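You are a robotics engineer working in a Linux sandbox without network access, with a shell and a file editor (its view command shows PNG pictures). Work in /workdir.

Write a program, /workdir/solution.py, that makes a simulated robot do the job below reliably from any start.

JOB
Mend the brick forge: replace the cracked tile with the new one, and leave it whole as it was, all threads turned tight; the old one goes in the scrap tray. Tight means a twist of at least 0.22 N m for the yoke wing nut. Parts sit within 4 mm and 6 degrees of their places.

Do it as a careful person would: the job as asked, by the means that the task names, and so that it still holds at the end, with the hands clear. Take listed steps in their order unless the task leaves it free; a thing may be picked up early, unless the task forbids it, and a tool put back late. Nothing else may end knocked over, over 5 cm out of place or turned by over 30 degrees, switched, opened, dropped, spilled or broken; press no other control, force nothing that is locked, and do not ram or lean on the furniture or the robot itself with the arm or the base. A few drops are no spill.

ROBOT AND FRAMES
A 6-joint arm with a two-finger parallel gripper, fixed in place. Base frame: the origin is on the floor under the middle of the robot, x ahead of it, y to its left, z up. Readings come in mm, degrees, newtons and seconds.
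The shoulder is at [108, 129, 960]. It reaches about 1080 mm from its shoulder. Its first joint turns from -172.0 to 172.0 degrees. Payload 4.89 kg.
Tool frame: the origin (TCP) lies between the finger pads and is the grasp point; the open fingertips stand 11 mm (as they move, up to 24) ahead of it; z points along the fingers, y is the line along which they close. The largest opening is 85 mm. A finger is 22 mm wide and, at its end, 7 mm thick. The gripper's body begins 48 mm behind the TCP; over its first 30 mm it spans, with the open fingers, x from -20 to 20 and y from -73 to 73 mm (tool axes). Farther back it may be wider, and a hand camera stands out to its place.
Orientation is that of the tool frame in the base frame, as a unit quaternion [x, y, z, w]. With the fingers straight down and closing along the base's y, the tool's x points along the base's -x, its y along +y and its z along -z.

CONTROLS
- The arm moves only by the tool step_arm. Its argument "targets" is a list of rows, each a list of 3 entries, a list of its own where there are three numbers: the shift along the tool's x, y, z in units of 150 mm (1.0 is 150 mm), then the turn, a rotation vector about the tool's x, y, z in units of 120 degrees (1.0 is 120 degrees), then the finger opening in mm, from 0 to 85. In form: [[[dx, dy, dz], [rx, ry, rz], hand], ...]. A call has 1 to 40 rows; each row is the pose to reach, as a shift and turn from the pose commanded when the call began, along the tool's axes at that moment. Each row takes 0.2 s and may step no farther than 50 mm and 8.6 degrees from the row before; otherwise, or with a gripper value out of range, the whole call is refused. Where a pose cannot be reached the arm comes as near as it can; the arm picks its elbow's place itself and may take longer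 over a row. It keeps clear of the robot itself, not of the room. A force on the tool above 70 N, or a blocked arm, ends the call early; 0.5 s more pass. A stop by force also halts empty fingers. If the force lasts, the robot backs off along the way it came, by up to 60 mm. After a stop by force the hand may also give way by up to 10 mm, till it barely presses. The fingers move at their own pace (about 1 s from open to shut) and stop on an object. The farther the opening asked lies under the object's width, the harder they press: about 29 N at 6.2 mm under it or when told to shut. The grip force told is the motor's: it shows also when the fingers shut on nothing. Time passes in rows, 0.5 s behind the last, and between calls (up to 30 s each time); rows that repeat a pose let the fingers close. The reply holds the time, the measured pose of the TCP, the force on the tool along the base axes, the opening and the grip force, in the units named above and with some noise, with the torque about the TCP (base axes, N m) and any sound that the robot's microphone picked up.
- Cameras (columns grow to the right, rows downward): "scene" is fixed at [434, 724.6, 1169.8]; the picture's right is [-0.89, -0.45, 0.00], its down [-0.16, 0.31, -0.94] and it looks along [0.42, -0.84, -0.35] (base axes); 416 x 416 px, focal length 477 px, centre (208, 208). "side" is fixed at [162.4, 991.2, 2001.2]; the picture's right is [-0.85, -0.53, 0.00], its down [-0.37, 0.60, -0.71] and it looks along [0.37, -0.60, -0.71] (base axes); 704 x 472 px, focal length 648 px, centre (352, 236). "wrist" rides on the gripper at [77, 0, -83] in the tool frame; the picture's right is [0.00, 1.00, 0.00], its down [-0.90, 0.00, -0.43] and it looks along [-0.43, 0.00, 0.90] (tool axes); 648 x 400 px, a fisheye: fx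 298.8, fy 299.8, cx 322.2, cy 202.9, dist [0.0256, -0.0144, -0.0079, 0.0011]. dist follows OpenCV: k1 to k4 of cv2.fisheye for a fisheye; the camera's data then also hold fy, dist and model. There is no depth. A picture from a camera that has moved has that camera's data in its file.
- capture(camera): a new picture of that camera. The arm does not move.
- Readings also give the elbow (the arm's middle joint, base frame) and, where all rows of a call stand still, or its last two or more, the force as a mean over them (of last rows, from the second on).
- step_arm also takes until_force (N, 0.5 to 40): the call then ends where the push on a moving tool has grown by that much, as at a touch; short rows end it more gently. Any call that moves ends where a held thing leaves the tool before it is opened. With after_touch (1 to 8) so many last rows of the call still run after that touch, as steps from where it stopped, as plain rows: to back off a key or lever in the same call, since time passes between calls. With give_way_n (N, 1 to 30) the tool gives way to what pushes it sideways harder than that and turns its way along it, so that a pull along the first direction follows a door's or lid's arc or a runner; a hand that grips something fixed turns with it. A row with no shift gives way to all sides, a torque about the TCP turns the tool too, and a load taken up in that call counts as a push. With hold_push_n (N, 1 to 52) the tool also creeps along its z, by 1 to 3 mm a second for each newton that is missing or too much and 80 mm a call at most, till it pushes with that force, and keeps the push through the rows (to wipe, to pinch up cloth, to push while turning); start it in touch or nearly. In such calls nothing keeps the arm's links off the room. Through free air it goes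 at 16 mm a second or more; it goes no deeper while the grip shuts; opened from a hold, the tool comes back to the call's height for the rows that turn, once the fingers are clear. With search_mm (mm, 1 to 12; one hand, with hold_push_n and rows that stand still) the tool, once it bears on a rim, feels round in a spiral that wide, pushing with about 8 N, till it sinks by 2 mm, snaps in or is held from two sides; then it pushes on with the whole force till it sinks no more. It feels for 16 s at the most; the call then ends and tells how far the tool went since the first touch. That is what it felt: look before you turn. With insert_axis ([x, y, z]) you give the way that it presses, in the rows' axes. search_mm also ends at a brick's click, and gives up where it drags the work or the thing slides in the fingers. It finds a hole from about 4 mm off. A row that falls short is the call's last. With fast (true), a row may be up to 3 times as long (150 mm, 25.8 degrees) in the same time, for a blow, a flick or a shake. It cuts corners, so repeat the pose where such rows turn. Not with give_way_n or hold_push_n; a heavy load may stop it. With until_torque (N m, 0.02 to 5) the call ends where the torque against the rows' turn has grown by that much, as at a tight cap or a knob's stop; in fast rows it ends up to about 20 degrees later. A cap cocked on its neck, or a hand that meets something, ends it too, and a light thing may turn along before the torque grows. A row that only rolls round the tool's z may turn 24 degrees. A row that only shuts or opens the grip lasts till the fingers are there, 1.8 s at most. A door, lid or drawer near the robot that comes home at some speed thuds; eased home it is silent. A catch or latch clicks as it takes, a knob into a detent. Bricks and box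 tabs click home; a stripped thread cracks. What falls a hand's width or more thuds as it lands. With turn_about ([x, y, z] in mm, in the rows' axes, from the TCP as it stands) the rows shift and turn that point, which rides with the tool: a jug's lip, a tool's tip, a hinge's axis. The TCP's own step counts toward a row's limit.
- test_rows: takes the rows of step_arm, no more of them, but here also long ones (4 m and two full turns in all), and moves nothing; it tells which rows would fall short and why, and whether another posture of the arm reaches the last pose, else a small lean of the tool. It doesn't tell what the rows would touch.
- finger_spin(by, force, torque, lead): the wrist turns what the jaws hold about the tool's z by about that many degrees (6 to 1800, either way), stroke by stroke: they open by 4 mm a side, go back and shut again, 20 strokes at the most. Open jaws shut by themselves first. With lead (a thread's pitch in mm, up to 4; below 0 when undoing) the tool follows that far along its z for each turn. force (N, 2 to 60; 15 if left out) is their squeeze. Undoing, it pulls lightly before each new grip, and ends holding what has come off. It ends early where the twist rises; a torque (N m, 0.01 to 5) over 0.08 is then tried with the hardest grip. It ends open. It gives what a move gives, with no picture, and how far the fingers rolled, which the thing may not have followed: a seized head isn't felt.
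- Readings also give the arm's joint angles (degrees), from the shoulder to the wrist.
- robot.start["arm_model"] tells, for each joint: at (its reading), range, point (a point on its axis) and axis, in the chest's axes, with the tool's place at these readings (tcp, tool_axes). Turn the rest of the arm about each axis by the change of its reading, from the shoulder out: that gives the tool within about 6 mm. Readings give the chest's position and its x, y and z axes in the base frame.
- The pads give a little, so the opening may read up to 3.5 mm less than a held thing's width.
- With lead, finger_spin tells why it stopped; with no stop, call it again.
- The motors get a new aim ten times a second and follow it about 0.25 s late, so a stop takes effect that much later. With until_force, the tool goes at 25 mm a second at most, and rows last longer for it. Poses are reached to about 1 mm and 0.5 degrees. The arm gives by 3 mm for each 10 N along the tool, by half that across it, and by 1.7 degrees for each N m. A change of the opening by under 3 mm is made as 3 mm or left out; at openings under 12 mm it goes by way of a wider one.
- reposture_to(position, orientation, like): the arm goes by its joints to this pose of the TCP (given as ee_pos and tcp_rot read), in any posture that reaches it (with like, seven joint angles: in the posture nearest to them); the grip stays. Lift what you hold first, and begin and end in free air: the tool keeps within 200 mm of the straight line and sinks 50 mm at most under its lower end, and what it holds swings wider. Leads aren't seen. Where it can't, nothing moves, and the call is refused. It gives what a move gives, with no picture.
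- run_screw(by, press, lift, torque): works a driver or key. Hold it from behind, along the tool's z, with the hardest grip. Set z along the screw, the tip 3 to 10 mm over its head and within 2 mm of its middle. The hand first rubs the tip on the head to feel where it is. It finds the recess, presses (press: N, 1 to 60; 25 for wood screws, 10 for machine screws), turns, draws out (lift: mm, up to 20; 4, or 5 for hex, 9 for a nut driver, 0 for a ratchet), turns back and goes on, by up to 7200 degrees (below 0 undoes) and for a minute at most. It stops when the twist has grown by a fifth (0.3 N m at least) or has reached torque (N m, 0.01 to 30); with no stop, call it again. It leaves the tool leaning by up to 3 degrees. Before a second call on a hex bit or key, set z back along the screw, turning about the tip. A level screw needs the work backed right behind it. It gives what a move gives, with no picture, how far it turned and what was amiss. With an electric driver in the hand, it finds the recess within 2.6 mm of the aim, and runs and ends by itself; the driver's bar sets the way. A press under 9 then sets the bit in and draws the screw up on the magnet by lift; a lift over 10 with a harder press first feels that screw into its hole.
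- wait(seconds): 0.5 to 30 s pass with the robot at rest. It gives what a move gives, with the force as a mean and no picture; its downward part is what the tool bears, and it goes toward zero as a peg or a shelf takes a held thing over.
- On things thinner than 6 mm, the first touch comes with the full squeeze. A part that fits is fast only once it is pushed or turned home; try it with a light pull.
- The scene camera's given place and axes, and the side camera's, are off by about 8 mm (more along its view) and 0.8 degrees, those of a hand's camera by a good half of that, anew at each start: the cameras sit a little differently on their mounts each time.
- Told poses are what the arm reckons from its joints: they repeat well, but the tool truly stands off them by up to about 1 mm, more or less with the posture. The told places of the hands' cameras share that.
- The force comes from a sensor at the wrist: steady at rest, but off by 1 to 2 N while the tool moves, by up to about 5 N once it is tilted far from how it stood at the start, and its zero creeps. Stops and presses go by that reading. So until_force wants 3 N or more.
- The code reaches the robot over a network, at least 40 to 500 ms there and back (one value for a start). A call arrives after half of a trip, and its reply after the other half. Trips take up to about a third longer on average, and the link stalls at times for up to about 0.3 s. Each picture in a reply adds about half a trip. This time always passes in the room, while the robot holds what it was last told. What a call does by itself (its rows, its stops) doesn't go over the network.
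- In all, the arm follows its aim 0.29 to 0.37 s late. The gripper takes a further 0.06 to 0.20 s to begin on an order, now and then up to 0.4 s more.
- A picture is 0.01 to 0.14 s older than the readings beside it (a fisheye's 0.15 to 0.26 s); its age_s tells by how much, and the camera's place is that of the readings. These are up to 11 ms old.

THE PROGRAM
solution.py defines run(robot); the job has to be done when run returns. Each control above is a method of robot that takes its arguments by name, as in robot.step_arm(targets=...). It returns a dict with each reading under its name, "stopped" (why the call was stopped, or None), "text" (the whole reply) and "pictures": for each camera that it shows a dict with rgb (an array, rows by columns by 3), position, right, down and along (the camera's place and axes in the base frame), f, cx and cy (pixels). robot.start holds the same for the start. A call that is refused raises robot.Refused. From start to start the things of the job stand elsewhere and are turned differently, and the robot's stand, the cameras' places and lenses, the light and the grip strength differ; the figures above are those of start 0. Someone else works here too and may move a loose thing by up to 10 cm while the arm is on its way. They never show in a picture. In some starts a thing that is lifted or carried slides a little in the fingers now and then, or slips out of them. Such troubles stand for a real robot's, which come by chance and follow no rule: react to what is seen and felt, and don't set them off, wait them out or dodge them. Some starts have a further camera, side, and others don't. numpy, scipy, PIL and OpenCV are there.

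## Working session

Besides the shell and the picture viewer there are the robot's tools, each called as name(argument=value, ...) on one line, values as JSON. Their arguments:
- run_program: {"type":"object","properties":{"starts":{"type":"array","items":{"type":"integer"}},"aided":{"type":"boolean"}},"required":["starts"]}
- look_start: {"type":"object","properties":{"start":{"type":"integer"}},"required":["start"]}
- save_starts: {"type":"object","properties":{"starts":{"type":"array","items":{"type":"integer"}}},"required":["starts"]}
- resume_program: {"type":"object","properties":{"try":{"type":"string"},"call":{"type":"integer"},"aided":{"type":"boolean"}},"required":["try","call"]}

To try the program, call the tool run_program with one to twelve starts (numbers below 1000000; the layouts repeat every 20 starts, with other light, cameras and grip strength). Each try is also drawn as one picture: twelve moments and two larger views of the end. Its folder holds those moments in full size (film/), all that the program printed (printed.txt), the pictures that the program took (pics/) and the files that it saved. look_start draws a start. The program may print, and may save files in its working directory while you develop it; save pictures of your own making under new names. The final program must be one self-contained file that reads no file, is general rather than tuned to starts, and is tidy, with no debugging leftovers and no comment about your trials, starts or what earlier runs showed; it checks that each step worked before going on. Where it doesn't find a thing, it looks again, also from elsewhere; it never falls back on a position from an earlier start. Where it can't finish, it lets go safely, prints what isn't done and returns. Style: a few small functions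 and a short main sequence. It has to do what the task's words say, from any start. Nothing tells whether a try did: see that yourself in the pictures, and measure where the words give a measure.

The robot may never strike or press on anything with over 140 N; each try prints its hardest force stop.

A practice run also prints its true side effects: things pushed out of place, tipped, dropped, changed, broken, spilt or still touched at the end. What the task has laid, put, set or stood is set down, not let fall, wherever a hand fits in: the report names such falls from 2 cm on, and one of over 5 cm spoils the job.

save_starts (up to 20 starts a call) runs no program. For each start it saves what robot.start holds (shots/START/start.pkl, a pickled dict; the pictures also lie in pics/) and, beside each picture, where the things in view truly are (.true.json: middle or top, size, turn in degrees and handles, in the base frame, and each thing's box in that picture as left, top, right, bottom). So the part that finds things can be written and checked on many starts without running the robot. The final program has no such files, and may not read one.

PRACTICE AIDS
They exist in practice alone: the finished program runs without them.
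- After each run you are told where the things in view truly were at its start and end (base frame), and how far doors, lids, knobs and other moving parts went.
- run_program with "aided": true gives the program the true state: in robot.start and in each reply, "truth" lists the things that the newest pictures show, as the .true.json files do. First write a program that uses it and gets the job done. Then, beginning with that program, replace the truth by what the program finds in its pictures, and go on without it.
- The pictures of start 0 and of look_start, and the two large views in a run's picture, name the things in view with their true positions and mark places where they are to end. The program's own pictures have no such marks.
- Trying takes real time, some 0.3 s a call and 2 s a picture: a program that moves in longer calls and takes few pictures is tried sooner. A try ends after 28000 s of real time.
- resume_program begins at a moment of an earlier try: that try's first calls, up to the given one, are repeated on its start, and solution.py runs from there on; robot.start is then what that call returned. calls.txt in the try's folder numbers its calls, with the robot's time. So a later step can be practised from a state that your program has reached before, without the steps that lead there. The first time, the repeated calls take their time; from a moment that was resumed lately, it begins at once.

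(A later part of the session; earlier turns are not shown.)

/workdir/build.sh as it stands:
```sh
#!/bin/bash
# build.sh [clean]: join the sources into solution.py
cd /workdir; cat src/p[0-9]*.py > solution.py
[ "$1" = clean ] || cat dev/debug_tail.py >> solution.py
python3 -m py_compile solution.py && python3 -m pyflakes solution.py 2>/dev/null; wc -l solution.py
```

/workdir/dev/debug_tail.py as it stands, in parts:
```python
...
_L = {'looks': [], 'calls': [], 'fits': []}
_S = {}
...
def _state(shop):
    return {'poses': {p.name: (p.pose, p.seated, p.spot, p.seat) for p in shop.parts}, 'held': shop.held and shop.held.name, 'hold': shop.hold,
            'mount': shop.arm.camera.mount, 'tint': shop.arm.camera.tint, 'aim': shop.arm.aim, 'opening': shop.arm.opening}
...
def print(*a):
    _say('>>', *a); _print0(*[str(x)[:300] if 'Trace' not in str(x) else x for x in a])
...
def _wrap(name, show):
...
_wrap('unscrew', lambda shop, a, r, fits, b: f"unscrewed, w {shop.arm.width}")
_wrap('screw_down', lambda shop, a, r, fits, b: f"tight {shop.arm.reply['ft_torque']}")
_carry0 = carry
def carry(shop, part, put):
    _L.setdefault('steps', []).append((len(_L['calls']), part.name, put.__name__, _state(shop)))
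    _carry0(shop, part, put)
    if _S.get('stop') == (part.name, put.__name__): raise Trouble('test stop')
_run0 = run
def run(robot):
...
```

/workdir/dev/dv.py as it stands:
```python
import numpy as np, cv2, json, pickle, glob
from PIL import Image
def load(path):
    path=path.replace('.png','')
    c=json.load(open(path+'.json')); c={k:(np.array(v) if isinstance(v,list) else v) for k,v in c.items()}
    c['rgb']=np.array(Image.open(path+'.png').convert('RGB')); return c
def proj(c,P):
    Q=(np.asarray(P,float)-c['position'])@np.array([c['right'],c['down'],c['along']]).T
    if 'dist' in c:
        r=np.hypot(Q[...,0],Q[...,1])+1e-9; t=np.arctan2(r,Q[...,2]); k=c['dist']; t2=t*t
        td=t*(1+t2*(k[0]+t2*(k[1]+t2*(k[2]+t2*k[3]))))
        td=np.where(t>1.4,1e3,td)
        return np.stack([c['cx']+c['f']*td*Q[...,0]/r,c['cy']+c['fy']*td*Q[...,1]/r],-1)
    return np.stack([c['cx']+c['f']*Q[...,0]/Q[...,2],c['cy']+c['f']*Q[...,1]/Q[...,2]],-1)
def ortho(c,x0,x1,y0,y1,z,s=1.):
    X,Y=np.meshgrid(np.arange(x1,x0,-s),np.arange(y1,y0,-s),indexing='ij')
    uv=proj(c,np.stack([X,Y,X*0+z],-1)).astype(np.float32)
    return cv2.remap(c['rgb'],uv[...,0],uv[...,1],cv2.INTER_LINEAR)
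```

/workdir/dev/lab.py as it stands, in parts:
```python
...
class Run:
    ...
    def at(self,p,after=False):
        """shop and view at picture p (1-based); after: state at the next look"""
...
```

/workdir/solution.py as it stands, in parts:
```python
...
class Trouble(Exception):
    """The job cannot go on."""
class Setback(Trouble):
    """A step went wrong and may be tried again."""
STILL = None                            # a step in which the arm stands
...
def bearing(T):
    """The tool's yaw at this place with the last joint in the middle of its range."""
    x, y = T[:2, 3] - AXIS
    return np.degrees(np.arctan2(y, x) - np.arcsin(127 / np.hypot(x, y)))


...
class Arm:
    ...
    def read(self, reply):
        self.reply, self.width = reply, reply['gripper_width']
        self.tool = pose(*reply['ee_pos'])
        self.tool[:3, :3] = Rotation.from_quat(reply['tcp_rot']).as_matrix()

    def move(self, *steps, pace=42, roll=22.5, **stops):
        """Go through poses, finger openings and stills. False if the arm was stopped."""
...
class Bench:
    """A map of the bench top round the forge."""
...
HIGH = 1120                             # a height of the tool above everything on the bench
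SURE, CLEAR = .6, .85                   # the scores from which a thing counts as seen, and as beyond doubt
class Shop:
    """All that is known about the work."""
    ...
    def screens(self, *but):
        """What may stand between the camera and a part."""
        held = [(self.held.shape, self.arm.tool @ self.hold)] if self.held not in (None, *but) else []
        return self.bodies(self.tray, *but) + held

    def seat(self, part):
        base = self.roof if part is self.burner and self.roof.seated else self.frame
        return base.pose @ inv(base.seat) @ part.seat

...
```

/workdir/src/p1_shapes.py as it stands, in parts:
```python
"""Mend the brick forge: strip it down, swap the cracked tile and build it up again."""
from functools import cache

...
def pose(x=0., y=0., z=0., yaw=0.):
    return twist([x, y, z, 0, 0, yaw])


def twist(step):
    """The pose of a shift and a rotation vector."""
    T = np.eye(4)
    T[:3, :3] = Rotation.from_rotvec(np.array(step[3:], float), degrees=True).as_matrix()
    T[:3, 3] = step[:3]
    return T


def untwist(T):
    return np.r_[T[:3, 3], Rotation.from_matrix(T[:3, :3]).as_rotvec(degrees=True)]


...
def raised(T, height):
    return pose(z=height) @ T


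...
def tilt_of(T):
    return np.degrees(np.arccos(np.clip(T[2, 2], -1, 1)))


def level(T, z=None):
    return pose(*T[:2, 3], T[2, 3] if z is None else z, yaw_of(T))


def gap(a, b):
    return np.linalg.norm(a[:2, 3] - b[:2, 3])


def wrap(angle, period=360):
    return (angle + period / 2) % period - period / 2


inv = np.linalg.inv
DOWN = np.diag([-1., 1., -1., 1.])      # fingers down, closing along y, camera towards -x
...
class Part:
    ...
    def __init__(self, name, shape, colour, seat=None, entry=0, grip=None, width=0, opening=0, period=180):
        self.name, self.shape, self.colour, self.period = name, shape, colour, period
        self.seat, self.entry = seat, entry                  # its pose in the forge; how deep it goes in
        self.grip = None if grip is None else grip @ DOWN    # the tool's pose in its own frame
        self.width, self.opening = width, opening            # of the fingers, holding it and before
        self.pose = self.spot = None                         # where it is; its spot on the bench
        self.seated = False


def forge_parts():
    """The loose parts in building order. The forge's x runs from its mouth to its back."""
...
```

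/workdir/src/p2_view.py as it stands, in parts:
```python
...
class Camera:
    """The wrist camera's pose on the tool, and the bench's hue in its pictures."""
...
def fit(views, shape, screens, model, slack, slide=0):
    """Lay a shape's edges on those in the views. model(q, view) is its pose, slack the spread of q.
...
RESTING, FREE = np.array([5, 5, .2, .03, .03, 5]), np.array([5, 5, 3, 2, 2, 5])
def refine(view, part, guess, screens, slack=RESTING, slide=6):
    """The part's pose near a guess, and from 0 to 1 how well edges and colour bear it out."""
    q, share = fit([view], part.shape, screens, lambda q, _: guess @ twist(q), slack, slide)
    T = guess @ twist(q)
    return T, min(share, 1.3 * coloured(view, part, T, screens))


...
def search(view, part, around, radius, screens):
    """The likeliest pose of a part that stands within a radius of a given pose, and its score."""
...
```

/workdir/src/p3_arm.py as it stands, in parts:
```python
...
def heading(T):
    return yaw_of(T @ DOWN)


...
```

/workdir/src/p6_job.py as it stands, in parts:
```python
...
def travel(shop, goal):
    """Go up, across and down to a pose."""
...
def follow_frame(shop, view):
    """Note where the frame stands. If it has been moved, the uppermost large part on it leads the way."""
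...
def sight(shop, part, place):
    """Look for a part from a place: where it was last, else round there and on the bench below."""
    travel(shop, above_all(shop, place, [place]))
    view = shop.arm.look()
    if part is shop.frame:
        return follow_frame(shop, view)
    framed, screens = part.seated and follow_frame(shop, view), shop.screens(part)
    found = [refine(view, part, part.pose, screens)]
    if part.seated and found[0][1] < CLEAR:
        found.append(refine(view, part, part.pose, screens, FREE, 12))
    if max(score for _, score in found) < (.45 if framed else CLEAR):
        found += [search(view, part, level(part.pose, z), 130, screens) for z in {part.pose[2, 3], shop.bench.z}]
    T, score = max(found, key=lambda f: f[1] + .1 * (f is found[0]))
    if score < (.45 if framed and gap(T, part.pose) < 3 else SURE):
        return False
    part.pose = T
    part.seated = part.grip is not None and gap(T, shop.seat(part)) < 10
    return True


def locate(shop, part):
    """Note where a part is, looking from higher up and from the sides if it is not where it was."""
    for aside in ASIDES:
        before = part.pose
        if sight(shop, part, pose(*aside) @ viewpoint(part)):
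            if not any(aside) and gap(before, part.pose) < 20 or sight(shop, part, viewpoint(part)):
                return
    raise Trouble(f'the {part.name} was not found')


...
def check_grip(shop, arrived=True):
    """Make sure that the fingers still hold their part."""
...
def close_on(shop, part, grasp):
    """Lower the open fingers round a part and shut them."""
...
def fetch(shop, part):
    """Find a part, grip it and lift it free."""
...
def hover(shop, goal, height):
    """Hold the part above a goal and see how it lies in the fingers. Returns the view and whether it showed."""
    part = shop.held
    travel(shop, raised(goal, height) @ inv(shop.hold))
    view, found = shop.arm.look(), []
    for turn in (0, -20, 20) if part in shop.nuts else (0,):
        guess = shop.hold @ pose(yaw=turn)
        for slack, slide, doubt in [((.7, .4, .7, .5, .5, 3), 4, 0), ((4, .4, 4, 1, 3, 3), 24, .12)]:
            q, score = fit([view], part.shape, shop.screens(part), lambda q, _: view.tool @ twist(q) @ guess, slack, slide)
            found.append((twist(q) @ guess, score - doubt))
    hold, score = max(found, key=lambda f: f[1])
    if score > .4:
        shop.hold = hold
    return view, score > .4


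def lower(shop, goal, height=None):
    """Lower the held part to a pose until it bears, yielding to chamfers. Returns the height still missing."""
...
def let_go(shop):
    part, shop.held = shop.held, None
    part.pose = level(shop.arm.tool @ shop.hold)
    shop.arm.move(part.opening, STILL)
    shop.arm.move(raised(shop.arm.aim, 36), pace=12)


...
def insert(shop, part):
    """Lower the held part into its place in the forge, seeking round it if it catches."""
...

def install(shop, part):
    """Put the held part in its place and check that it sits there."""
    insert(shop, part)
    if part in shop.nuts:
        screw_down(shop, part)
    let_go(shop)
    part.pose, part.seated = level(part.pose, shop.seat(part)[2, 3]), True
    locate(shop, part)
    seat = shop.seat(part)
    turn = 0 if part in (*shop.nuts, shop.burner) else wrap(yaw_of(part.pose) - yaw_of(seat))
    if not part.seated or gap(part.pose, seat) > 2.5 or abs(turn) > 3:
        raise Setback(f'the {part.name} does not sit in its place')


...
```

View /workdir/runs/015_start3/film.png

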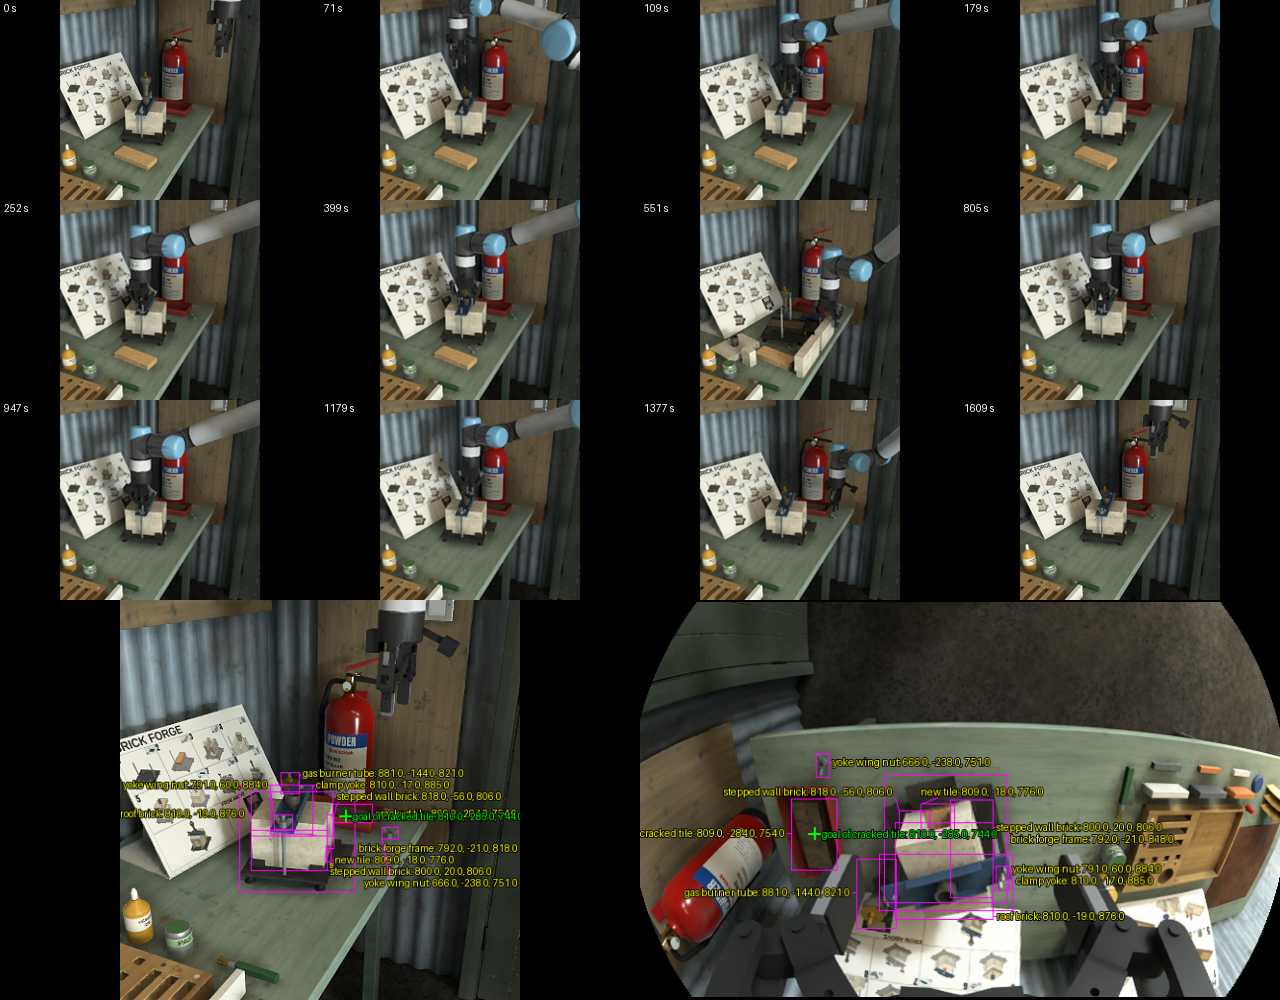

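```bash
cd /workdir/dev; cat > t20.py <<'E'
from lab import *
def rows(name,c0,c1):
    R=Run(name); C=R.L['calls']; tot=0
    for i in range(c0,c1):
        c=C[i]
        if c[0]=='look': print(i+1,'look'); continue
        prev=[d for d in C[:i] if d[0]=='move'][-1]
        d=heading(c[4])-heading(prev[4])
        if c[5]<20 and prev[5]<20: 
            tot+=d
            print(i+1,c[1],f'z{c[4][2,3]:.1f} d{d:.0f} tot{tot:.0f} w{c[5]} F{c[6]} T{c[7]} {c[8]}')
if __name__=='__main__': rows(sys.argv[1],int(sys.argv[2]),int(sys.argv[3]))
E
python3 t20.py 015_start3 376 446; grep -n -A3 'hover left wing nut' ../runs/015_start4/trace.txt | tail -4; stat -c '%y %n' ../runs/011_start*/printed.txt ../runs/014_start*/printed.txt ../runs/015_start*/printed.txt | cut -c12-19,36-; head -3 ../runs/015_start3/calls.txt; nproc
```

```text
377 8 z908.8 d0 tot0 w16.6 F[-0.8, -1.4, 0.9] T[0.22, -0.15, 0.0] stopped in row 8: the force on the tool changed by as much as was asked; the commanded pose now lies on the row's line, as far along as the tool got
378 3 z908.8 d0 tot0 w16.6 F[-1.1, -1.3, 0.4] T[0.22, -0.15, 0.0] None
379 4 z908.7 d-17 tot-17 w16.6 F[-1.0, -1.8, 0.5] T[0.29, -0.15, 0.02] None
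383 9 z908.5 d-180 tot-197 w16.6 F[2.8, -0.1, -2.4] T[0.2, -0.13, -0.02] None
387 9 z907.8 d-180 tot-377 w16.6 F[-0.8, -1.4, -0.2] T[0.2, -0.14, -0.04] None
391 9 z907.4 d-180 tot-557 w16.6 F[-0.6, -1.0, -0.1] T[0.27, -0.16, 0.02] None
395 9 z906.8 d-180 tot-737 w16.6 F[1.3, 2.9, -0.5] T[0.15, -0.08, 0.04] None
399 9 z906.2 d-180 tot-917 w16.6 F[0.8, 2.8, 0.0] T[0.15, -0.19, 0.04] None
403 9 z905.5 d-180 tot-1097 w16.6 F[-1.9, 1.4, 0.4] T[0.2, -0.14, 0.04] None
407 9 z905.2 d-180 tot-1277 w16.6 F[-0.8, -1.0, 0.3] T[0.15, -0.14, 0.03] None
411 9 z904.2 d-180 tot-1457 w16.6 F[-1.3, -1.0, 0.0] T[0.18, -0.17, 0.0] None
415 9 z903.7 d-180 tot-1637 w16.6 F[-1.2, -1.3, 0.2] T[0.2, -0.19, 0.02] None
419 9 z903.4 d-180 tot-1816 w16.6 F[-0.5, -1.4, 0.5] T[0.22, -0.1, 0.01] None
423 24 z902.8 d-180 tot-1996 w16.6 F[-0.8, -1.3, 0.6] T[0.21, -0.11, 0.02] None
427 24 z901.5 d-180 tot-2176 w16.6 F[-1.3, -0.9, 0.3] T[0.13, -0.19, 0.03] None
431 24 z901.2 d-180 tot-2356 w16.6 F[-1.0, -1.0, -0.2] T[0.13, -0.14, 0.01] None
435 24 z900.8 d-180 tot-2535 w16.6 F[-0.7, -1.3, -2.6] T[0.18, -0.11, 0.0] None
439 24 z901.3 d-180 tot-2715 w16.6 F[-1.6, -1.4, -2.3] T[0.19, -0.25, 0.05] None
443 24 z901.3 d-116 tot-2831 w16.0 F[-1.0, -0.7, 0.0] T[0.15, -0.17, 0.02] stopped in row 17: the torque grew by the amount asked; the commanded pose is now the measured one
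444 3 z901.3 d-3 tot-2833 w16.3 F[-0.4, -1.8, -0.1] T[0.14, -0.22, 0.69] None
74:[825s c370 p54] hover left wing nut [78. 74. 47. 54. 36. 29.] hold[ 0.1 -0.2 -1.4 -0.2 -0.  -1.2]
75-[825s c370 p54]   frame:0.94[-0.1  0.4  0.  -0. ]
76-[830s c373 p54]   lower -0.1 off[-0.1  0.5 -0.1  0.1] F[ 0.   0.7 -0.1]
77-[1020s c439 p54] tight [-0.02, -0.04, 0.7]
08:15:46 ../runs/011_start0/printed.txt
08:14:56 ../runs/011_start1/printed.txt
08:15:47 ../runs/011_start10/printed.txt
08:15:23 ../runs/011_start12/printed.txt
08:14:55 ../runs/011_start13/printed.txt
08:15:45 ../runs/011_start14/printed.txt
08:15:26 ../runs/011_start19/printed.txt
08:15:27 ../runs/011_start2/printed.txt
08:14:54 ../runs/011_start3/printed.txt
08:15:00 ../runs/011_start4/printed.txt
08:15:22 ../runs/011_start5/printed.txt
08:15:41 ../runs/011_start7/printed.txt
09:33:31 ../runs/014_start0/printed.txt
09:37:30 ../runs/014_start3/printed.txt
09:36:01 ../runs/014_start4/printed.txt
09:35:56 ../runs/014_start7/printed.txt
10:22:57 ../runs/015_start3/printed.txt
10:21:16 ../runs/015_start4/printed.txt
1 2.3 s step_arm
2 2.4 s capture
3 9.1 s step_arm
2
```

```bash
cd /workdir/dev; python3 t20.py 015_start4 372 440 | sed -n '1,3p;16,30p' | cut -c1-130; cat > t21.py <<'E'
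from lab import *
for name in sys.argv[1:]:
    R=Run(name); last={}
    for p,l in enumerate(R.L['looks'],1):
        for t in l['truth'] or []:
            if ('nut' in t['name'] or 'yoke' in t['name']) and p in (2,53,54,55,56,57):
                print(name,p,{k:v for k,v in t.items() if k not in('box',)})
E
python3 t21.py 015_start3 015_start4 | cut -c1-220 | awk '$2==2||$2==54||$2==56'; cat ../runs/015_start3/printed.txt | head -5; ls ../runs/015_start3
```

```text
373 3 z907.2 d0 tot0 w16.6 F[0.0, 0.7, -0.1] T[-0.14, -0.02, 0.04] None
374 2 z907.2 d0 tot0 w16.6 F[0.1, 0.4, -0.1] T[-0.08, 0.0, 0.03] None
378 9 z907.4 d-180 tot-180 w16.6 F[-1.2, -4.8, 0.4] T[-0.13, -0.05, 0.07] None
430 24 z900.7 d-180 tot-2522 w15.7 F[0.7, -4.7, 0.2] T[-0.17, 0.0, 0.08] None
434 24 z899.8 d-180 tot-2702 w16.0 F[1.0, -5.5, -0.5] T[-0.05, 0.11, 0.09] None
438 24 z900.9 d-9 tot-2711 w16.0 F[0.5, -2.0, 0.8] T[-0.01, 0.15, 0.15] stopped in row 4: the torque grew by the amount asked; the
439 3 z900.9 d-3 tot-2714 w16.3 F[-0.8, -1.7, 0.5] T[-0.02, -0.04, 0.7] None
015_start3 2 {'name': 'clamp yoke', 'centre': [810.0, -15.0, 879.0], 'size': [190.0, 46.0, 18.0], 'yaw': -76.0, 'tilt': 0, 'foot_top_z': [870.0, 888.0]}
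015_start3 2 {'name': 'yoke wing nut', 'centre': [791.0, 62.0, 886.0], 'size': [40.0, 17.0, 22.0], 'yaw': -76.0, 'tilt': 0, 'foot_top_z': [875.0, 897.0]}
015_start3 2 {'name': 'yoke wing nut', 'centre': [829.0, -93.0, 886.0], 'size': [40.0, 17.0, 22.0], 'yaw': -76.0, 'tilt': 0, 'foot_top_z': [875.0, 897.0]}
015_start3 54 {'name': 'clamp yoke', 'centre': [810.0, -15.0, 879.0], 'size': [190.0, 46.0, 18.0], 'yaw': -77.0, 'tilt': 0, 'foot_top_z': [870.0, 888.0]}
015_start3 54 {'name': 'yoke wing nut', 'centre': [790.0, 62.0, 919.0], 'size': [40.0, 17.0, 22.0], 'yaw': -76.0, 'tilt': 0, 'foot_top_z': [907.0, 930.0]}
015_start3 54 {'name': 'yoke wing nut', 'centre': [665.0, -239.0, 751.0], 'size': [40.0, 17.0, 22.0], 'yaw': -13.0, 'tilt': 0, 'foot_top_z': [740.0, 762.0]}
015_start3 56 {'name': 'clamp yoke', 'centre': [809.0, -14.0, 885.0], 'size': [190.0, 46.0, 18.0], 'yaw': -76.0, 'tilt': 7, 'foot_top_z': [865.0, 906.0]}
015_start3 56 {'name': 'yoke wing nut', 'centre': [790.0, 62.0, 884.0], 'size': [40.0, 17.0, 22.0], 'yaw': -5.0, 'tilt': 0, 'foot_top_z': [873.0, 895.0]}
015_start3 56 {'name': 'yoke wing nut', 'centre': [665.0, -239.0, 751.0], 'size': [40.0, 17.0, 22.0], 'yaw': -13.0, 'tilt': 0, 'foot_top_z': [740.0, 762.0]}
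015_start4 2 {'name': 'clamp yoke', 'centre': [815.0, 31.0, 879.0], 'size': [190.0, 46.0, 18.0], 'yaw': -90.0, 'tilt': 0, 'foot_top_z': [870.0, 888.0]}
015_start4 2 {'name': 'yoke wing nut', 'centre': [816.0, 111.0, 886.0], 'size': [40.0, 17.0, 22.0], 'yaw': -90.0, 'tilt': 0, 'foot_top_z': [875.0, 897.0]}
015_start4 2 {'name': 'yoke wing nut', 'centre': [815.0, -49.0, 886.0], 'size': [40.0, 17.0, 22.0], 'yaw': -90.0, 'tilt': 0, 'foot_top_z': [875.0, 897.0]}
015_start4 54 {'name': 'clamp yoke', 'centre': [816.0, 31.0, 879.0], 'size': [190.0, 46.0, 18.0], 'yaw': -90.0, 'tilt': 0, 'foot_top_z': [870.0, 888.0]}
015_start4 54 {'name': 'yoke wing nut', 'centre': [815.0, 111.0, 919.0], 'size': [40.0, 17.0, 22.0], 'yaw': 90.0, 'tilt': 0, 'foot_top_z': [908.0, 930.0]}
015_start4 54 {'name': 'yoke wing nut', 'centre': [600.0, 223.0, 751.0], 'size': [40.0, 17.0, 22.0], 'yaw': -29.0, 'tilt': 0, 'foot_top_z': [740.0, 762.0]}
015_start4 56 {'name': 'clamp yoke', 'centre': [815.0, 32.0, 885.0], 'size': [190.0, 46.0, 18.0], 'yaw': -90.0, 'tilt': 6, 'foot_top_z': [866.0, 904.0]}
015_start4 56 {'name': 'yoke wing nut', 'centre': [815.0, 111.0, 884.0], 'size': [40.0, 17.0, 22.0], 'yaw': -74.0, 'tilt': 0, 'foot_top_z': [873.0, 895.0]}
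015_start4 56 {'name': 'yoke wing nut', 'centre': [600.0, 223.0, 751.0], 'size': [40.0, 17.0, 22.0], 'yaw': -29.0, 'tilt': 0, 'foot_top_z': [740.0, 762.0]}
Trying again: the right wing nut does not go in.
Trying again: the right wing nut does not go in.
Trying again: the right wing nut does not go in.
Trying again: the right wing nut does not go in.
Trying again: the right wing nut does not go in.
calls.txt
film
film.png
log.pkl
pics
printed.txt
solution.py
trace.txt
```

```bash
cd /workdir/runs; for r in 015_start3 015_start4 014_start0 014_start7; do echo $r; grep -h 'see.*seat\[' $r/trace.txt | sed 's/moved\[[^]]*\]//' | cut -c1-150 | head -16; done; grep -n -B2 -A8 'hover back brick' 015_start4/trace.txt | tail -12
```

```text
015_start3
[42s c14 p7] see burner frame:0.97 burner:0.85 burner:0.82  seat[-1.  -0.  -0.   1.3] frame[ 0.5 -0.3  0.  -0. ]
[75s c30 p10] see right wing nut frame:0.99 nut:0.99  seat[ 0.5 -0.2  0.  -0.5] frame[-0.1  0.   0.   0. ]
[232s c97 p13] see left wing nut frame:0.93 nut:0.96  seat[ 0.5 -0.2  0.  -0.3] frame[-0.4  0.2  0.  -0.1]
[390s c164 p16] see yoke frame:1.00 yoke:0.92  seat[ 0.2 -0.2 -0.1 -0. ] frame[0.1 0.3 0.  0.2]
[423s c180 p19] see roof frame:0.94 roof:0.94  seat[-0.1 -0.2  0.3 -0.1] frame[-0.3 -0.5  0.   0. ]
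[456s c196 p22] see back brick frame:0.86 brick:0.97  seat[ 0.8 -0.1  0.1  0.3] frame[-0.2  0.4  0.  -0.2]
[488s c212 p25] see right wall frame:0.90 wall:1.00  seat[ 0.   0.8  0.1 -0. ] frame[ 0.4 -0.3  0.   0.2]
[522s c228 p28] see left wall frame:0.94 wall:1.00  seat[ 0.  -0.5  0.   0. ] frame[ 0.  -0.1  0.  -0.1]
[559s c248 p31] see cracked tile frame:0.89 tile:0.87  seat[-0.2  0.1  0.   0. ] frame[ 0.1 -0.1  0.  -0.1]
[616s c278 p36] see new tile frame:0.87 tile:1.00  seat[-0.4 -0.3  0.1  0.1] frame[-0.1  0.3  0.  -0. ]
[646s c294 p39] see left wall frame:0.92 wall:1.00  seat[-0.3  0.2  0.   0.1] frame[-0.2 -0.1  0.   0.1]
[675s c310 p42] see right wall frame:0.89 wall:1.00  seat[-0.5  0.5  0.1  0.2] frame[-0.2  0.3  0.  -0. ]
[715s c334 p46] see back brick frame:0.83 brick:1.00  seat[-1.8 -0.1  0.1 -0.4] frame[-0.1  0.2  0.  -0.1]
[745s c350 p49] see roof frame:0.95 roof:0.93  seat[ 0.7 -0.6  0.2 -0. ] frame[-0.6  0.   0.   0.2]
[774s c366 p52] see yoke frame:0.97 yoke:0.91  seat[-0.5 -0.3 -0.  -0.2] frame[ 0.3 -0.1  0.   0. ]
[996s c448 p55] see left wing nut frame:0.92 nut:0.53 nut:0.40  seat[ 0.1 -0.6 -0.  50.3] frame[-0.5 -0.2  0.  -0. ]
015_start4
[44s c14 p7] see burner frame:0.99 burner:0.85 burner:0.89  seat[-0.4  0.1 -0.   4. ] frame[-0.9  0.5  0.   0.1]
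[81s c30 p10] see right wing nut frame:0.97 nut:0.95  seat[ 0.2  0.1  0.  -0.2] frame[ 0.7  0.2  0.  -0.1]
[247s c97 p13] see left wing nut frame:0.97 nut:0.88  seat[0.3 0.4 0.  0.3] frame[ 0.4  0.4  0.  -0.1]
[399s c159 p16] see yoke frame:0.98 yoke:0.90  seat[-0.1 -0.1 -0.1  0. ] frame[-0.2 -0.5  0.   0.1]
[434s c175 p19] see roof frame:0.95 roof:0.94  seat[-0.2  0.1  0.1 -0.1] frame[-0.4 -0.3  0.   0.1]
[467s c191 p22] see back brick frame:0.85 brick:0.86  seat[ 0.4  0.2  0.  -0.7] frame[ 0.4  0.5  0.  -0.2]
[503s c207 p25] see right wall frame:0.98 wall:0.98  seat[ 0.2  0.8  0.1 -0.1] frame[-0.  -0.1  0.   0.1]
[539s c223 p28] see left wall frame:0.96 wall:0.99  seat[ 0.2 -0.7  0.1 -0. ] frame[-0.3 -0.2  0.  -0.1]
[572s c239 p31] see cracked tile frame:0.93 tile:1.00  seat[-0.3  0.  -0.1 -0. ] frame[ 0.  -0.3  0.   0.1]
[634s c269 p36] see new tile frame:0.86 tile:1.00  seat[-0.  -0.2  0.2  0.1] frame[-0.4  0.   0.   0.1]
[664s c285 p39] see left wall frame:0.95 wall:1.00  seat[-0.4  0.1  0.1 -0.2] frame[-0.3  0.1  0.   0.1]
[710s c311 p43] see right wall frame:0.97 wall:1.00  seat[-0.8  0.5  0.   0.1] frame[-0.5 -0.3  0.   0. ]
[746s c329 p46] see back brick frame:0.84 brick:0.97  seat[ 0.5  0.1  0.1 -0.2] frame[0.2 0.  0.  0. ]
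[775s c345 p49] see roof frame:0.98 roof:0.92  seat[ 0.4  0.9  0.2 -0.1] frame[-0.4 -0.6  0.   0.1]
[806s c361 p52] see yoke frame:0.98 yoke:0.90  seat[-0.7 -0.5 -0.   0.2] frame[-0.3 -0.3  0.  -0.1]
[1025s c443 p55] see left wing nut frame:1.00 nut:0.41 nut:0.37 nut:0.94 nut:0.19 nut:0.22  seat[  -0.     0.4   -0.  -164.6] frame[-0.4 -0.4  0.   0.
014_start0
[42s c14 p7] see burner burner:0.84 burner:0.44 burner:0.44 burner:0.44 burner:0.84 burner:0.84 frame:0.92  seat[-0.5  0.5 -0.   0.7] frame[ 0.2 -0.4 
[76s c30 p10] see right wing nut nut:0.95 frame:0.95  seat[ 0.6  0.5  0.  -0.2] frame[ 0.3  0.3  0.  -0.2]
[232s c97 p13] see left wing nut nut:0.89 frame:0.94  seat[0.4 0.7 0.  0.3] frame[-0.4 -0.1  0.   0.1]
[388s c164 p16] see yoke yoke:0.84 yoke:0.84 yoke:0.84 yoke:0.84 frame:0.97  seat[0.  0.4 0.  0.1] frame[0.1 0.1 0.  0.1]
[422s c180 p19] see roof roof:0.87 frame:0.86  seat[0.6 0.  0.3 0.1] frame[-0.7  0.2  0.   0. ]
[453s c196 p22] see back brick brick:0.82 brick:0.14 brick:0.34 brick:0.15 brick:0.22 brick:0.17 brick:0.19 frame:0.82  seat[ 0.4  0.2  0.  -0.4] fram
[489s c214 p25] see right wall wall:0.97 frame:0.87  seat[-0.7  0.9  0.2 -0.1] frame[0.8 0.7 0.  0.3]
[524s c230 p28] see left wall wall:0.98 frame:0.95  seat[-0.1 -0.5  0.3 -0.1] frame[-0.3  0.2  0.  -0.2]
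[560s c252 p31] see cracked tile tile:0.70 tile:0.70 tile:0.70 frame:0.88  seat[-0.8  0.1  0.3 -0.1] frame[ 0.5  0.1  0.  -0. ]
014_start7
[45s c14 p7] see burner burner:0.70 burner:0.36 burner:0.36 burner:0.36 burner:0.70 burner:0.70 frame:0.91  seat[-0.6  0.2 -0.   5.8] frame[ 0.1 -0.  
[86s c32 p10] see right wing nut nut:0.79 nut:0.79 nut:0.24 nut:0.28 frame:0.91  seat[0.4 1.  0.  0.7] frame[ 0.8  0.7  0.  -0.2]
[278s c111 p15] see left wing nut nut:0.75 nut:0.75 nut:0.19 nut:0.47 nut:0.48 nut:0.48 nut:0.48 frame:0.87  seat[0.6 0.1 0.  1.1] frame[-0.6 -0.6  0.
[437s c173 p18] see yoke yoke:0.82 yoke:0.82 yoke:0.83 yoke:0.82 frame:0.86  seat[ 0.4  0.2 -0.1 -0. ] frame[ 0.4 -0.3  0.   0.2]
[475s c189 p21] see roof roof:0.66 roof:0.66 roof:0.68 roof:0.66 frame:0.84  seat[ 0.5 -0.2  0.3  0.1] frame[-1.   0.7  0.  -0.1]
[617s c253 p45] see back brick NO brick:0.51 brick:0.57 brick:0.57 brick:0.21 brick:0.49 brick:0.34 brick:0.28  seat[-0. -0.  0. -0.] frame[ 0.  0.  0
[622s c255 p46] see back brick NO brick:0.57 brick:0.51 brick:0.38 brick:0.32 brick:0.56 brick:0.37 brick:0.29  seat[-0. -0.  0. -0.] frame[ 0.  0.  0
[627s c257 p47] see back brick brick:0.69 brick:0.33 brick:0.84 brick:0.58 brick:0.69 brick:0.56 brick:0.54 frame:0.88  seat[ 0.   0.1  0.  -2.6] fram
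[632s c259 p48] see back brick NO brick:0.60 brick:0.64 brick:0.64 brick:0.22 brick:0.47 brick:0.23 brick:0.26  seat[ 0.   0.1  0.  -2.6] frame[-0.  0
[637s c261 p49] see back brick brick:0.32 brick:0.25 brick:0.41 brick:0.64 brick:0.50 brick:0.27 brick:0.48 frame:0.23  seat[ 0.   0.1  0.  -2.6] fram
--
57-[710s c311 p43] see right wall frame:0.97 wall:1.00 moved[-0.6  0.1  0.   0.2] seat[-0.8  0.5  0.   0.1] frame[-0.5 -0.3  0.   0. ]
58-[714s c313 p44] see back brick brick:1.00 moved[0.2 0.3 0.1 0.2]
59:[731s c320 p45] hover back brick [99. 99.] hold[-0.2 -0.  -1.1 -0.1  0.5  0.3]
60-[731s c320 p45]   frame:0.93[-0.   0.5  0.  -0.2]
61-[741s c325 p45]   lower 1.5 off[ 0.2 -0.   1.5  0.1] F[0.7 0.6 1.1]
62-[746s c329 p46] see back brick frame:0.84 brick:0.97 moved[ 0.1  0.1  0.1 -0.3] seat[ 0.5  0.1  0.1 -0.2] frame[0.2 0.  0.  0. ]
63-[751s c331 p47] see roof roof:0.96 moved[ 0.4  0.1  0.1 -0. ]
64-[765s c338 p48] hover roof [88. 88.] hold[ 0.5 -0.  -0.3 -0.1 -0.3  0.3]
65-[765s c338 p48]   frame:0.96[ 0.  -0.1  0.   0.1]
66-[770s c341 p48]   lower 0.3 off[-0.3  0.5  0.3 -0.1] F[ 0.  -0.4 -2.5]
67-[775s c345 p49] see roof frame:0.98 roof:0.92 moved[ 0.3 -0.2  0.2 -0. ] seat[ 0.4  0.9  0.2 -0.1] frame[-0.4 -0.6  0.   0.1]
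```

```bash
cd /workdir; python3 - <<'E'
p='src/p1_shapes.py'; s=open(p).read()
s=s.replace("from functools import cache","from contextlib import suppress\nfrom functools import cache")
s=s.replace("""        self.seated = False

""","""        self.seated = False
        self.play = np.r_[np.ones(5), 1 if period > 6 else .001]     # no picture tells the turn of a round part

""")
open(p,'w').write(s)
p='src/p2_view.py'; s=open(p).read()
s=s.replace("lambda q, _: guess @ twist(q), slack, slide)\n    T = guess","lambda q, _: guess @ twist(q), slack * part.play, slide)\n    T = guess")
open(p,'w').write(s)
p='src/p6_job.py'; s=open(p).read()
a=s.index("    framed, screens = part.seated and"); b=s.index("def locate")
s=s[:a]+'''    trust, screens = .25 if part.seated and follow_frame(shop, view) else .1, shop.screens(part)
    found = [refine(view, part, part.pose, screens)]
    if found[0][1] < CLEAR:
        found += [search(view, part, level(part.pose, z), 130, screens) for z in {part.pose[2, 3], shop.bench.z}]
    T, score = max(found, key=lambda f: f[1] + trust * (gap(f[0], part.pose) < 3))
    if score < CLEAR:
        T, score = max((T, score), refine(view, part, T, screens, FREE, 12), key=lambda f: f[1] + .2 * (f[0] is T))
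    if score + (trust - .1) * (gap(T, part.pose) < 3) < SURE:
        return False
    part.pose = T
    part.seated = part.grip is not None and gap(T, shop.seat(part)) < 10
    return True


'''+s[b:]
s=s.replace("""            q, score = fit([view], part.shape, shop.screens(part), lambda q, _: view.tool @ twist(q) @ guess, slack, slide)
""","""            q, score = fit([view], part.shape, shop.screens(part), lambda q, _: view.tool @ twist(q) @ guess,
                           slack * part.play, slide)
""")
s=s.replace("""    part.pose = level(shop.arm.tool @ shop.hold)
    shop.arm.move(part.opening, STILL)""","""    part.pose = part.pose if part.seated else level(shop.arm.tool @ shop.hold)
    shop.arm.move(part.opening, STILL)""")
a=s.index("def install"); 
s=s[:a]+'''def check_seat(shop, part):
    locate(shop, part)
    miss = untwist(inv(shop.seat(part)) @ part.pose)
    if np.linalg.norm(miss[:3]) > 2.5 or tilt_of(part.pose) > 2 or abs(miss[5]) > 3 and part not in shop.nuts:
        raise Setback(f'the {part.name} does not sit in its place')


# ---------------------------------------------------------------- wing nuts

PITCH, THREAD = 1.25, 8                 # of the rods; how far a nut is screwed on
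SNUG, TIGHT = .2, .42                   # N m; the second is well above what the job asks


def rise(shop, nut):
    """How far a nut stands above its seat."""
    return nut.pose[2, 3] - shop.seat(nut)[2, 3]


def grip_nut(shop, nut, way):
    """Grip a nut on its rod, with the wrist wound back for a stroke one way: 1 undoes, -1 does up."""
    middle = bearing(nut.pose) - 30 * way
    yaw = middle + wrap(heading(nut.pose @ nut.grip) - middle, 180)
    nut.pose = pose(*nut.pose[:3, 3], yaw - heading(nut.grip))
    grasp = raised(nut.pose @ nut.grip, np.clip(rise(shop, nut) + .3 * way, 0, THREAD) - rise(shop, nut))
    if shop.held:
        shop.held, over = None, pose(*grasp[:2, 3], grasp[2, 3] + 26, heading(shop.arm.aim)) @ DOWN
        shop.arm.move(nut.opening, over, STILL, raised(grasp, 26), STILL)
    else:
        shop.arm.move(nut.opening)
        travel(shop, raised(grasp, 26))
    close_on(shop, nut, grasp)


def wind(shop, nut, angle, **stops):
    """Turn the held nut (above 0 undoes), gripping anew when the wrist runs out. False if its twist stopped it."""
    arm, way = shop.arm, np.sign(angle)
    end = bearing(nut.pose) + 90 * way
    while way * angle > 1:
        if way * (end - heading(arm.aim)) < 4:
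            grip_nut(shop, nut, way)
        before = heading(arm.aim)
        free = arm.move(arm.aim @ pose(yaw=-min(angle, end - before, key=abs)), STILL, **stops)
        turned = heading(arm.aim) - before
        nut.pose = nut.pose @ pose(z=min(PITCH * turned / 360, THREAD - rise(shop, nut)), yaw=turned)
        angle -= turned
        check_grip(shop, free)
        if not free:
            return False
    return True


def lifts(shop):
    """Whether a light pull lifts the held nut."""
    return shop.arm.move(raised(shop.arm.aim, 5), STILL, pace=2.5, until_force=6)


def unscrew(shop, nut):
    grip_nut(shop, nut, 1)
    wind(shop, nut, (THREAD - rise(shop, nut)) * 360 / PITCH)
    for _ in range(10):
        if lifts(shop):
            return
        wind(shop, nut, 180)
    raise Trouble(f'the {nut.name} does not come off')


def screw_on(shop, nut):
    """Run the held nut down its rod to just above the yoke, which a single nut would tip."""
    start = level(shop.arm.tool @ shop.hold, shop.seat(nut)[2, 3] + THREAD)
    nut.pose, nut.seated = start, True
    if not wind(shop, nut, (.9 - THREAD) * 360 / PITCH, until_torque=.25):
        raise Setback(f'the {nut.name} binds')
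    if lifts(shop):
        nut.pose = level(nut.pose, start[2, 3])
        raise Setback(f'the {nut.name} has not taken the thread')


def tighten(shop, nut, torque):
    """Do up the held nut until it holds a torque: steadily while it runs free, then in small steps."""
    while rise(shop, nut) > -2.5:
        wind(shop, nut, -4)
        held = shop.arm.reply['ft_torque'][2]
        if held > torque:
            return
        if held < .15:
            wind(shop, nut, -150, roll=4, until_torque=.12)
    raise Setback(f'the {nut.name} does not come tight')


# ---------------------------------------------------------------- the job

def remove(shop, part):
    fetch(shop, part)
    set_aside(shop, part)


def install(shop, part):
    fetch(shop, part)
    insert(shop, part)
    if part in shop.nuts:
        screw_on(shop, part)
    let_go(shop)
    if not part.seated:
        part.pose, part.seated = level(part.pose, shop.seat(part)[2, 3]), True
    check_seat(shop, part)


def clamp(shop, yoke):
    """Do up the nuts in turn. The first to bear is eased off again, so that the yoke comes down level."""
    left, right = shop.nuts
    for nut, torque, ease in [(right, SNUG, 100), (left, SNUG, 0), (right, TIGHT, 0), (left, TIGHT, 0), (right, TIGHT, 0)]:
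        locate(shop, nut)
        grip_nut(shop, nut, -1)
        tighten(shop, nut, torque)
        wind(shop, nut, ease)
        let_go(shop)
    check_seat(shop, yoke)


def set_aside(shop, part):
    (scrap if part is shop.old_tile else park)(shop, part)


def recover(shop):
    """Get the hand empty and clear."""
    if shop.held and shop.held.seated:
        let_go(shop)
    elif shop.held:
        set_aside(shop, shop.held)
    shop.arm.move(raised(shop.arm.aim, 30), pace=10)


def attempt(shop, step, part):
    """Do a step, with further tries after a setback."""
    for count in range(5):
        try:
            if count:
                recover(shop)
            return step(shop, part)
        except Setback as setback:
            print(f'Trying again: {setback}.')
    raise Trouble(f'could not {step.__name__} the {part.name}')


def withdraw(shop):
    """Set down whatever the hand holds and raise it clear of the work."""
    with suppress(Trouble):
        recover(shop)
    with suppress(Trouble):
        if shop.held:
            travel(shop, raised(shop.held.spot, 90) @ inv(shop.hold))
            lower(shop, shop.held.spot)
            let_go(shop)
    shop.arm.move(raised(shop.arm.aim, HIGH - shop.arm.aim[2, 3]), STILL, 85, pose(600, 0, HIGH) @ DOWN)


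def run(robot):
    shop = Shop(robot)
    steps = [(remove, part) for part in shop.stack[::-1]]
    steps += [(install, part) for part in (shop.new_tile, *shop.stack[1:-1])]
    steps += [(clamp, shop.yoke), (install, shop.burner)]
    try:
        survey(shop)
        plan_spots(shop)
        while steps:
            attempt(shop, *steps[0])
            del steps[0]
        print('The forge is mended.')
    except (Trouble, robot.Refused) as trouble:
        print(f'Stopped: {trouble}. Not done:', ', '.join(f'{step.__name__} the {part.name}' for step, part in steps))
    withdraw(shop)
'''
open(p,'w').write(s)
p='dev/debug_tail.py'; s=open(p).read()
s=s.replace("""_wrap('screw_down', lambda shop, a, r, fits, b: f"tight {shop.arm.reply['ft_torque']}")""",
"""_wrap('tighten', lambda shop, a, r, fits, b: f"tight {shop.arm.reply['ft_torque']} rise {rise(shop, a[0]):.2f}")
_wrap('lifts', lambda shop, a, r, fits, b: f"  lifts {r}")""")
s=s.replace("""_carry0 = carry
def carry(shop, part, put):
    _L.setdefault('steps', []).append((len(_L['calls']), part.name, put.__name__, _state(shop)))
    _carry0(shop, part, put)
    if _S.get('stop') == (part.name, put.__name__): raise Trouble('test stop')
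""","""_attempt0 = attempt
def attempt(shop, step, part):
    if _S.get('skip', 0) > 0:
        _S['skip'] -= 1; _L.setdefault('steps', []).append(None); return
    _L.setdefault('steps', []).append((len(_L['calls']), part.name, step.__name__, _state(shop)))
    _attempt0(shop, step, part)
    if _S.get('stop') == len(_L['steps']) - 1: raise Trouble('test stop')
""")
open(p,'w').write(s)
E
cat > dev/resume.py <<'E'
"""resume.py RUN STEP [STOP]: build a solution.py that goes on from the start of a step of an earlier run"""
import sys, pickle, base64, zlib, subprocess, numpy as np
run, k = sys.argv[1], int(sys.argv[2]); stop = int(sys.argv[3]) if len(sys.argv) > 3 else -1
L = pickle.load(open(f'/workdir/runs/{run}/log.pkl', 'rb'))
if k < 0:
    for i, s in enumerate(L['steps']): print(i, s and s[:3])
    sys.exit()
call, name, step, st = L['steps'][k]
back = 0
while L['calls'][call - 1 - back][0] == 'look': back += 1
def plain(o):
    if isinstance(o, np.ndarray): return ('A', o.dtype.str, o.shape, o.tobytes())
    if isinstance(o, np.generic): return o.item()
    if isinstance(o, dict): return {a: plain(b) for a, b in o.items()}
    if isinstance(o, (list, tuple)): return [plain(x) for x in o]
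    return o
blob = base64.b64encode(zlib.compress(pickle.dumps(plain((st, L['bench'])), 2))).decode()
subprocess.run('/workdir/build.sh')
open('/workdir/solution.py', 'a').write(f'''
import base64 as _b, zlib as _z
def _un(o):
    if isinstance(o, tuple): return np.frombuffer(o[3], o[1]).reshape(o[2]).copy()
    if isinstance(o, dict): return {{a: _un(b) for a, b in o.items()}}
    if isinstance(o, list): return [_un(x) for x in o]
    return o
_st, _bench = _un(_pk.loads(_z.decompress(_b.b64decode("{blob}"))))
def _cam(self, *a): self.mount, self.tint = _st['mount'], _st['tint']
Camera.__init__ = _cam
def _arm(self, robot):
    self.robot, self.opening = robot, _st['opening']; self.read(robot.start); self.aim = _st['aim']; self.camera = Camera()
Arm.__init__ = _arm
def survey(shop):
    for p in shop.parts: p.pose, p.seated, p.spot, p.seat = _st['poses'][p.name]
    shop.bench = Bench.__new__(Bench); shop.bench.__dict__.update(_bench)
_plan0 = plan_spots
def plan_spots(shop):
    if _S.get('planned'): _plan0(shop)
    _S['planned'] = True
_S['skip'], _S['stop'] = {k}, {stop}
_L['calls'] += [('old',)] * {call - back}
''')
print('resume', run, 'call', call - back + L.get('offset', 0), name, step)
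E
./build.sh; python3 dev/resume.py 015_start3 -1
```

```text
1128 solution.py
0 (12, 'burner', 'park')
1 (28, 'right wing nut', 'park')
2 (95, 'left wing nut', 'park')
3 (162, 'yoke', 'park')
4 (178, 'roof', 'park')
5 (194, 'back brick', 'park')
6 (210, 'right wall', 'park')
7 (226, 'left wall', 'park')
8 (246, 'cracked tile', 'scrap')
9 (262, 'new tile', 'install')
10 (278, 'left wall', 'install')
11 (294, 'right wall', 'install')
12 (310, 'back brick', 'install')
13 (334, 'roof', 'install')
14 (350, 'yoke', 'install')
15 (366, 'left wing nut', 'install')
16 (448, 'right wing nut', 'install')
```

```bash
cd /workdir/dev; cat > t22.py <<'E'
from lab import *
R=Run('015_start3'); shop,v=R.at(53)
arm=shop.arm
class Fake:
    T=arm.tool.copy(); w=32; z=0; n=0
    def step_arm(s,targets,**k):
        s.n+=1; T0=s.T; stopped=None
        for sh,tu,o in targets:
            T=T0@twist([*np.array(sh)*150,*np.array(tu)*120]); d=untwist(inv(s.T)@T)
            assert np.linalg.norm(d[:3])<=50 and np.linalg.norm(d[3:])<=(24 if np.linalg.norm(d[:5])<1e-3 else 8.6),d
            if s.w<17 and o<17:
                s.z+=-d[5]/360*1.25; s.z=min(s.z,8)
                if 'until_torque' in k and s.z<0: stopped='t'
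                if 'until_force' in k and d[2]<0 and s.z<8: stopped='f'; break
            s.T=T; s.w=max(o,16.5)
            if stopped: break
        print(len(targets),k,f'h{heading(s.T):.0f} z{s.T[2,3]:.1f} w{s.w} nut{s.z:.2f}',stopped) if s.w<17 and len(targets)>1 and o<17 and (k.get('until_torque') or len(targets)>2 or s.z<1) else 0
        return dict(gripper_width=s.w,ee_pos=s.T[:3,3],tcp_rot=Rotation.from_matrix(s.T[:3,:3]).as_quat(),stopped=stopped,text='',ft_torque=[0,0,max(0,-s.z*4.9)])
arm.robot=f=Fake()
nut=shop.nuts[0]; nut.pose=shop.seat(nut); nut.seated=True
unscrew(shop,nut); print('rise',rise(shop,nut))
screw_on(shop,nut); print('rise',rise(shop,nut)); let_go(shop)
grip_nut(shop,nut,-1); tighten(shop,nut,SNUG); wind(shop,nut,100); let_go(shop); print('rise',rise(shop,nut))
grip_nut(shop,nut,-1); tighten(shop,nut,TIGHT); print(f.n)
E
python3 t22.py | cut -c1-90 | awk 'NR<4||NR>12' | awk 'NR<10||NR>18'
```

```text
2 {} h-76 z901.8 w16.5 nut-0.00 None
9 {} h85 z901.8 w16.5 nut0.56 None
2 {} h-95 z902.3 w16.5 nut0.56 None
9 {} h85 z907.9 w16.5 nut6.81 None
9 {} h85 z908.6 w16.5 nut7.43 None
9 {} h68 z909.2 w16.5 nut8.00 None
3 {'until_force': 6} h68 z909.2 w16.5 nut8.00 f
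9 {} h68 z909.5 w16.5 nut8.00 None
3 {'until_force': 6} h68 z914.5 w16.5 nut8.00 None
9 {'until_torque': 0.25} h-95 z904.2 w16.5 nut2.43 None
9 {'until_torque': 0.25} h-95 z903.6 w16.5 nut1.81 None
9 {'until_torque': 0.25} h-95 z903.0 w16.5 nut1.18 None
5 {'until_torque': 0.25} h3 z902.3 w16.5 nut0.90 None
3 {'until_force': 6} h3 z902.3 w16.5 nut0.90 f
rise 0.900000000000091
2 {} h3 z902.1 w16.5 nut0.90 None
2 {} h-1 z902.1 w16.5 nut0.89 None
25 {'until_torque': 0.12} h-95 z902.1 w16.5 nut0.56 None
2 {} h85 z901.7 w16.5 nut0.56 None
15 {'until_torque': 0.12} h29 z901.7 w16.5 nut0.37 None
2 {} h25 z901.7 w16.5 nut0.35 None
32 {'until_torque': 0.12} h-80 z901.7 w16.5 nut-0.01 t
3 {} h-80 z901.7 w16.5 nut-0.01 None
2 {} h-84 z901.7 w16.5 nut-0.03 None
4 {'until_torque': 0.12} h-87 z901.7 w16.5 nut-0.04 t
3 {} h-87 z901.7 w16.5 nut-0.04 None
2 {} h-91 z901.7 w16.5 nut-0.05 None
6 {} h9 z901.7 w16.5 nut0.29 None
rise 0.2945089639943035
2 {} h9 z901.5 w16.5 nut0.29 None
2 {} h5 z901.5 w16.5 nut0.28 None
26 {'until_torque': 0.12} h-79 z901.5 w16.5 nut-0.01 t
3 {} h-79 z901.5 w16.5 nut-0.01 None
2 {} h-83 z901.5 w16.5 nut-0.02 None
4 {'until_torque': 0.12} h-87 z901.5 w16.5 nut-0.04 t
3 {} h-87 z901.5 w16.5 nut-0.04 None
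2 {} h-91 z901.5 w16.5 nut-0.05 None
2 {} h89 z901.5 w16.5 nut-0.05 None
2 {} h85 z901.5 w16.5 nut-0.07 None
2 {} h81 z901.5 w16.5 nut-0.08 None
2 {} h77 z901.5 w16.5 nut-0.09 None
145
```

```bash
cd /workdir; ./build.sh
```

```text
1128 solution.py
```

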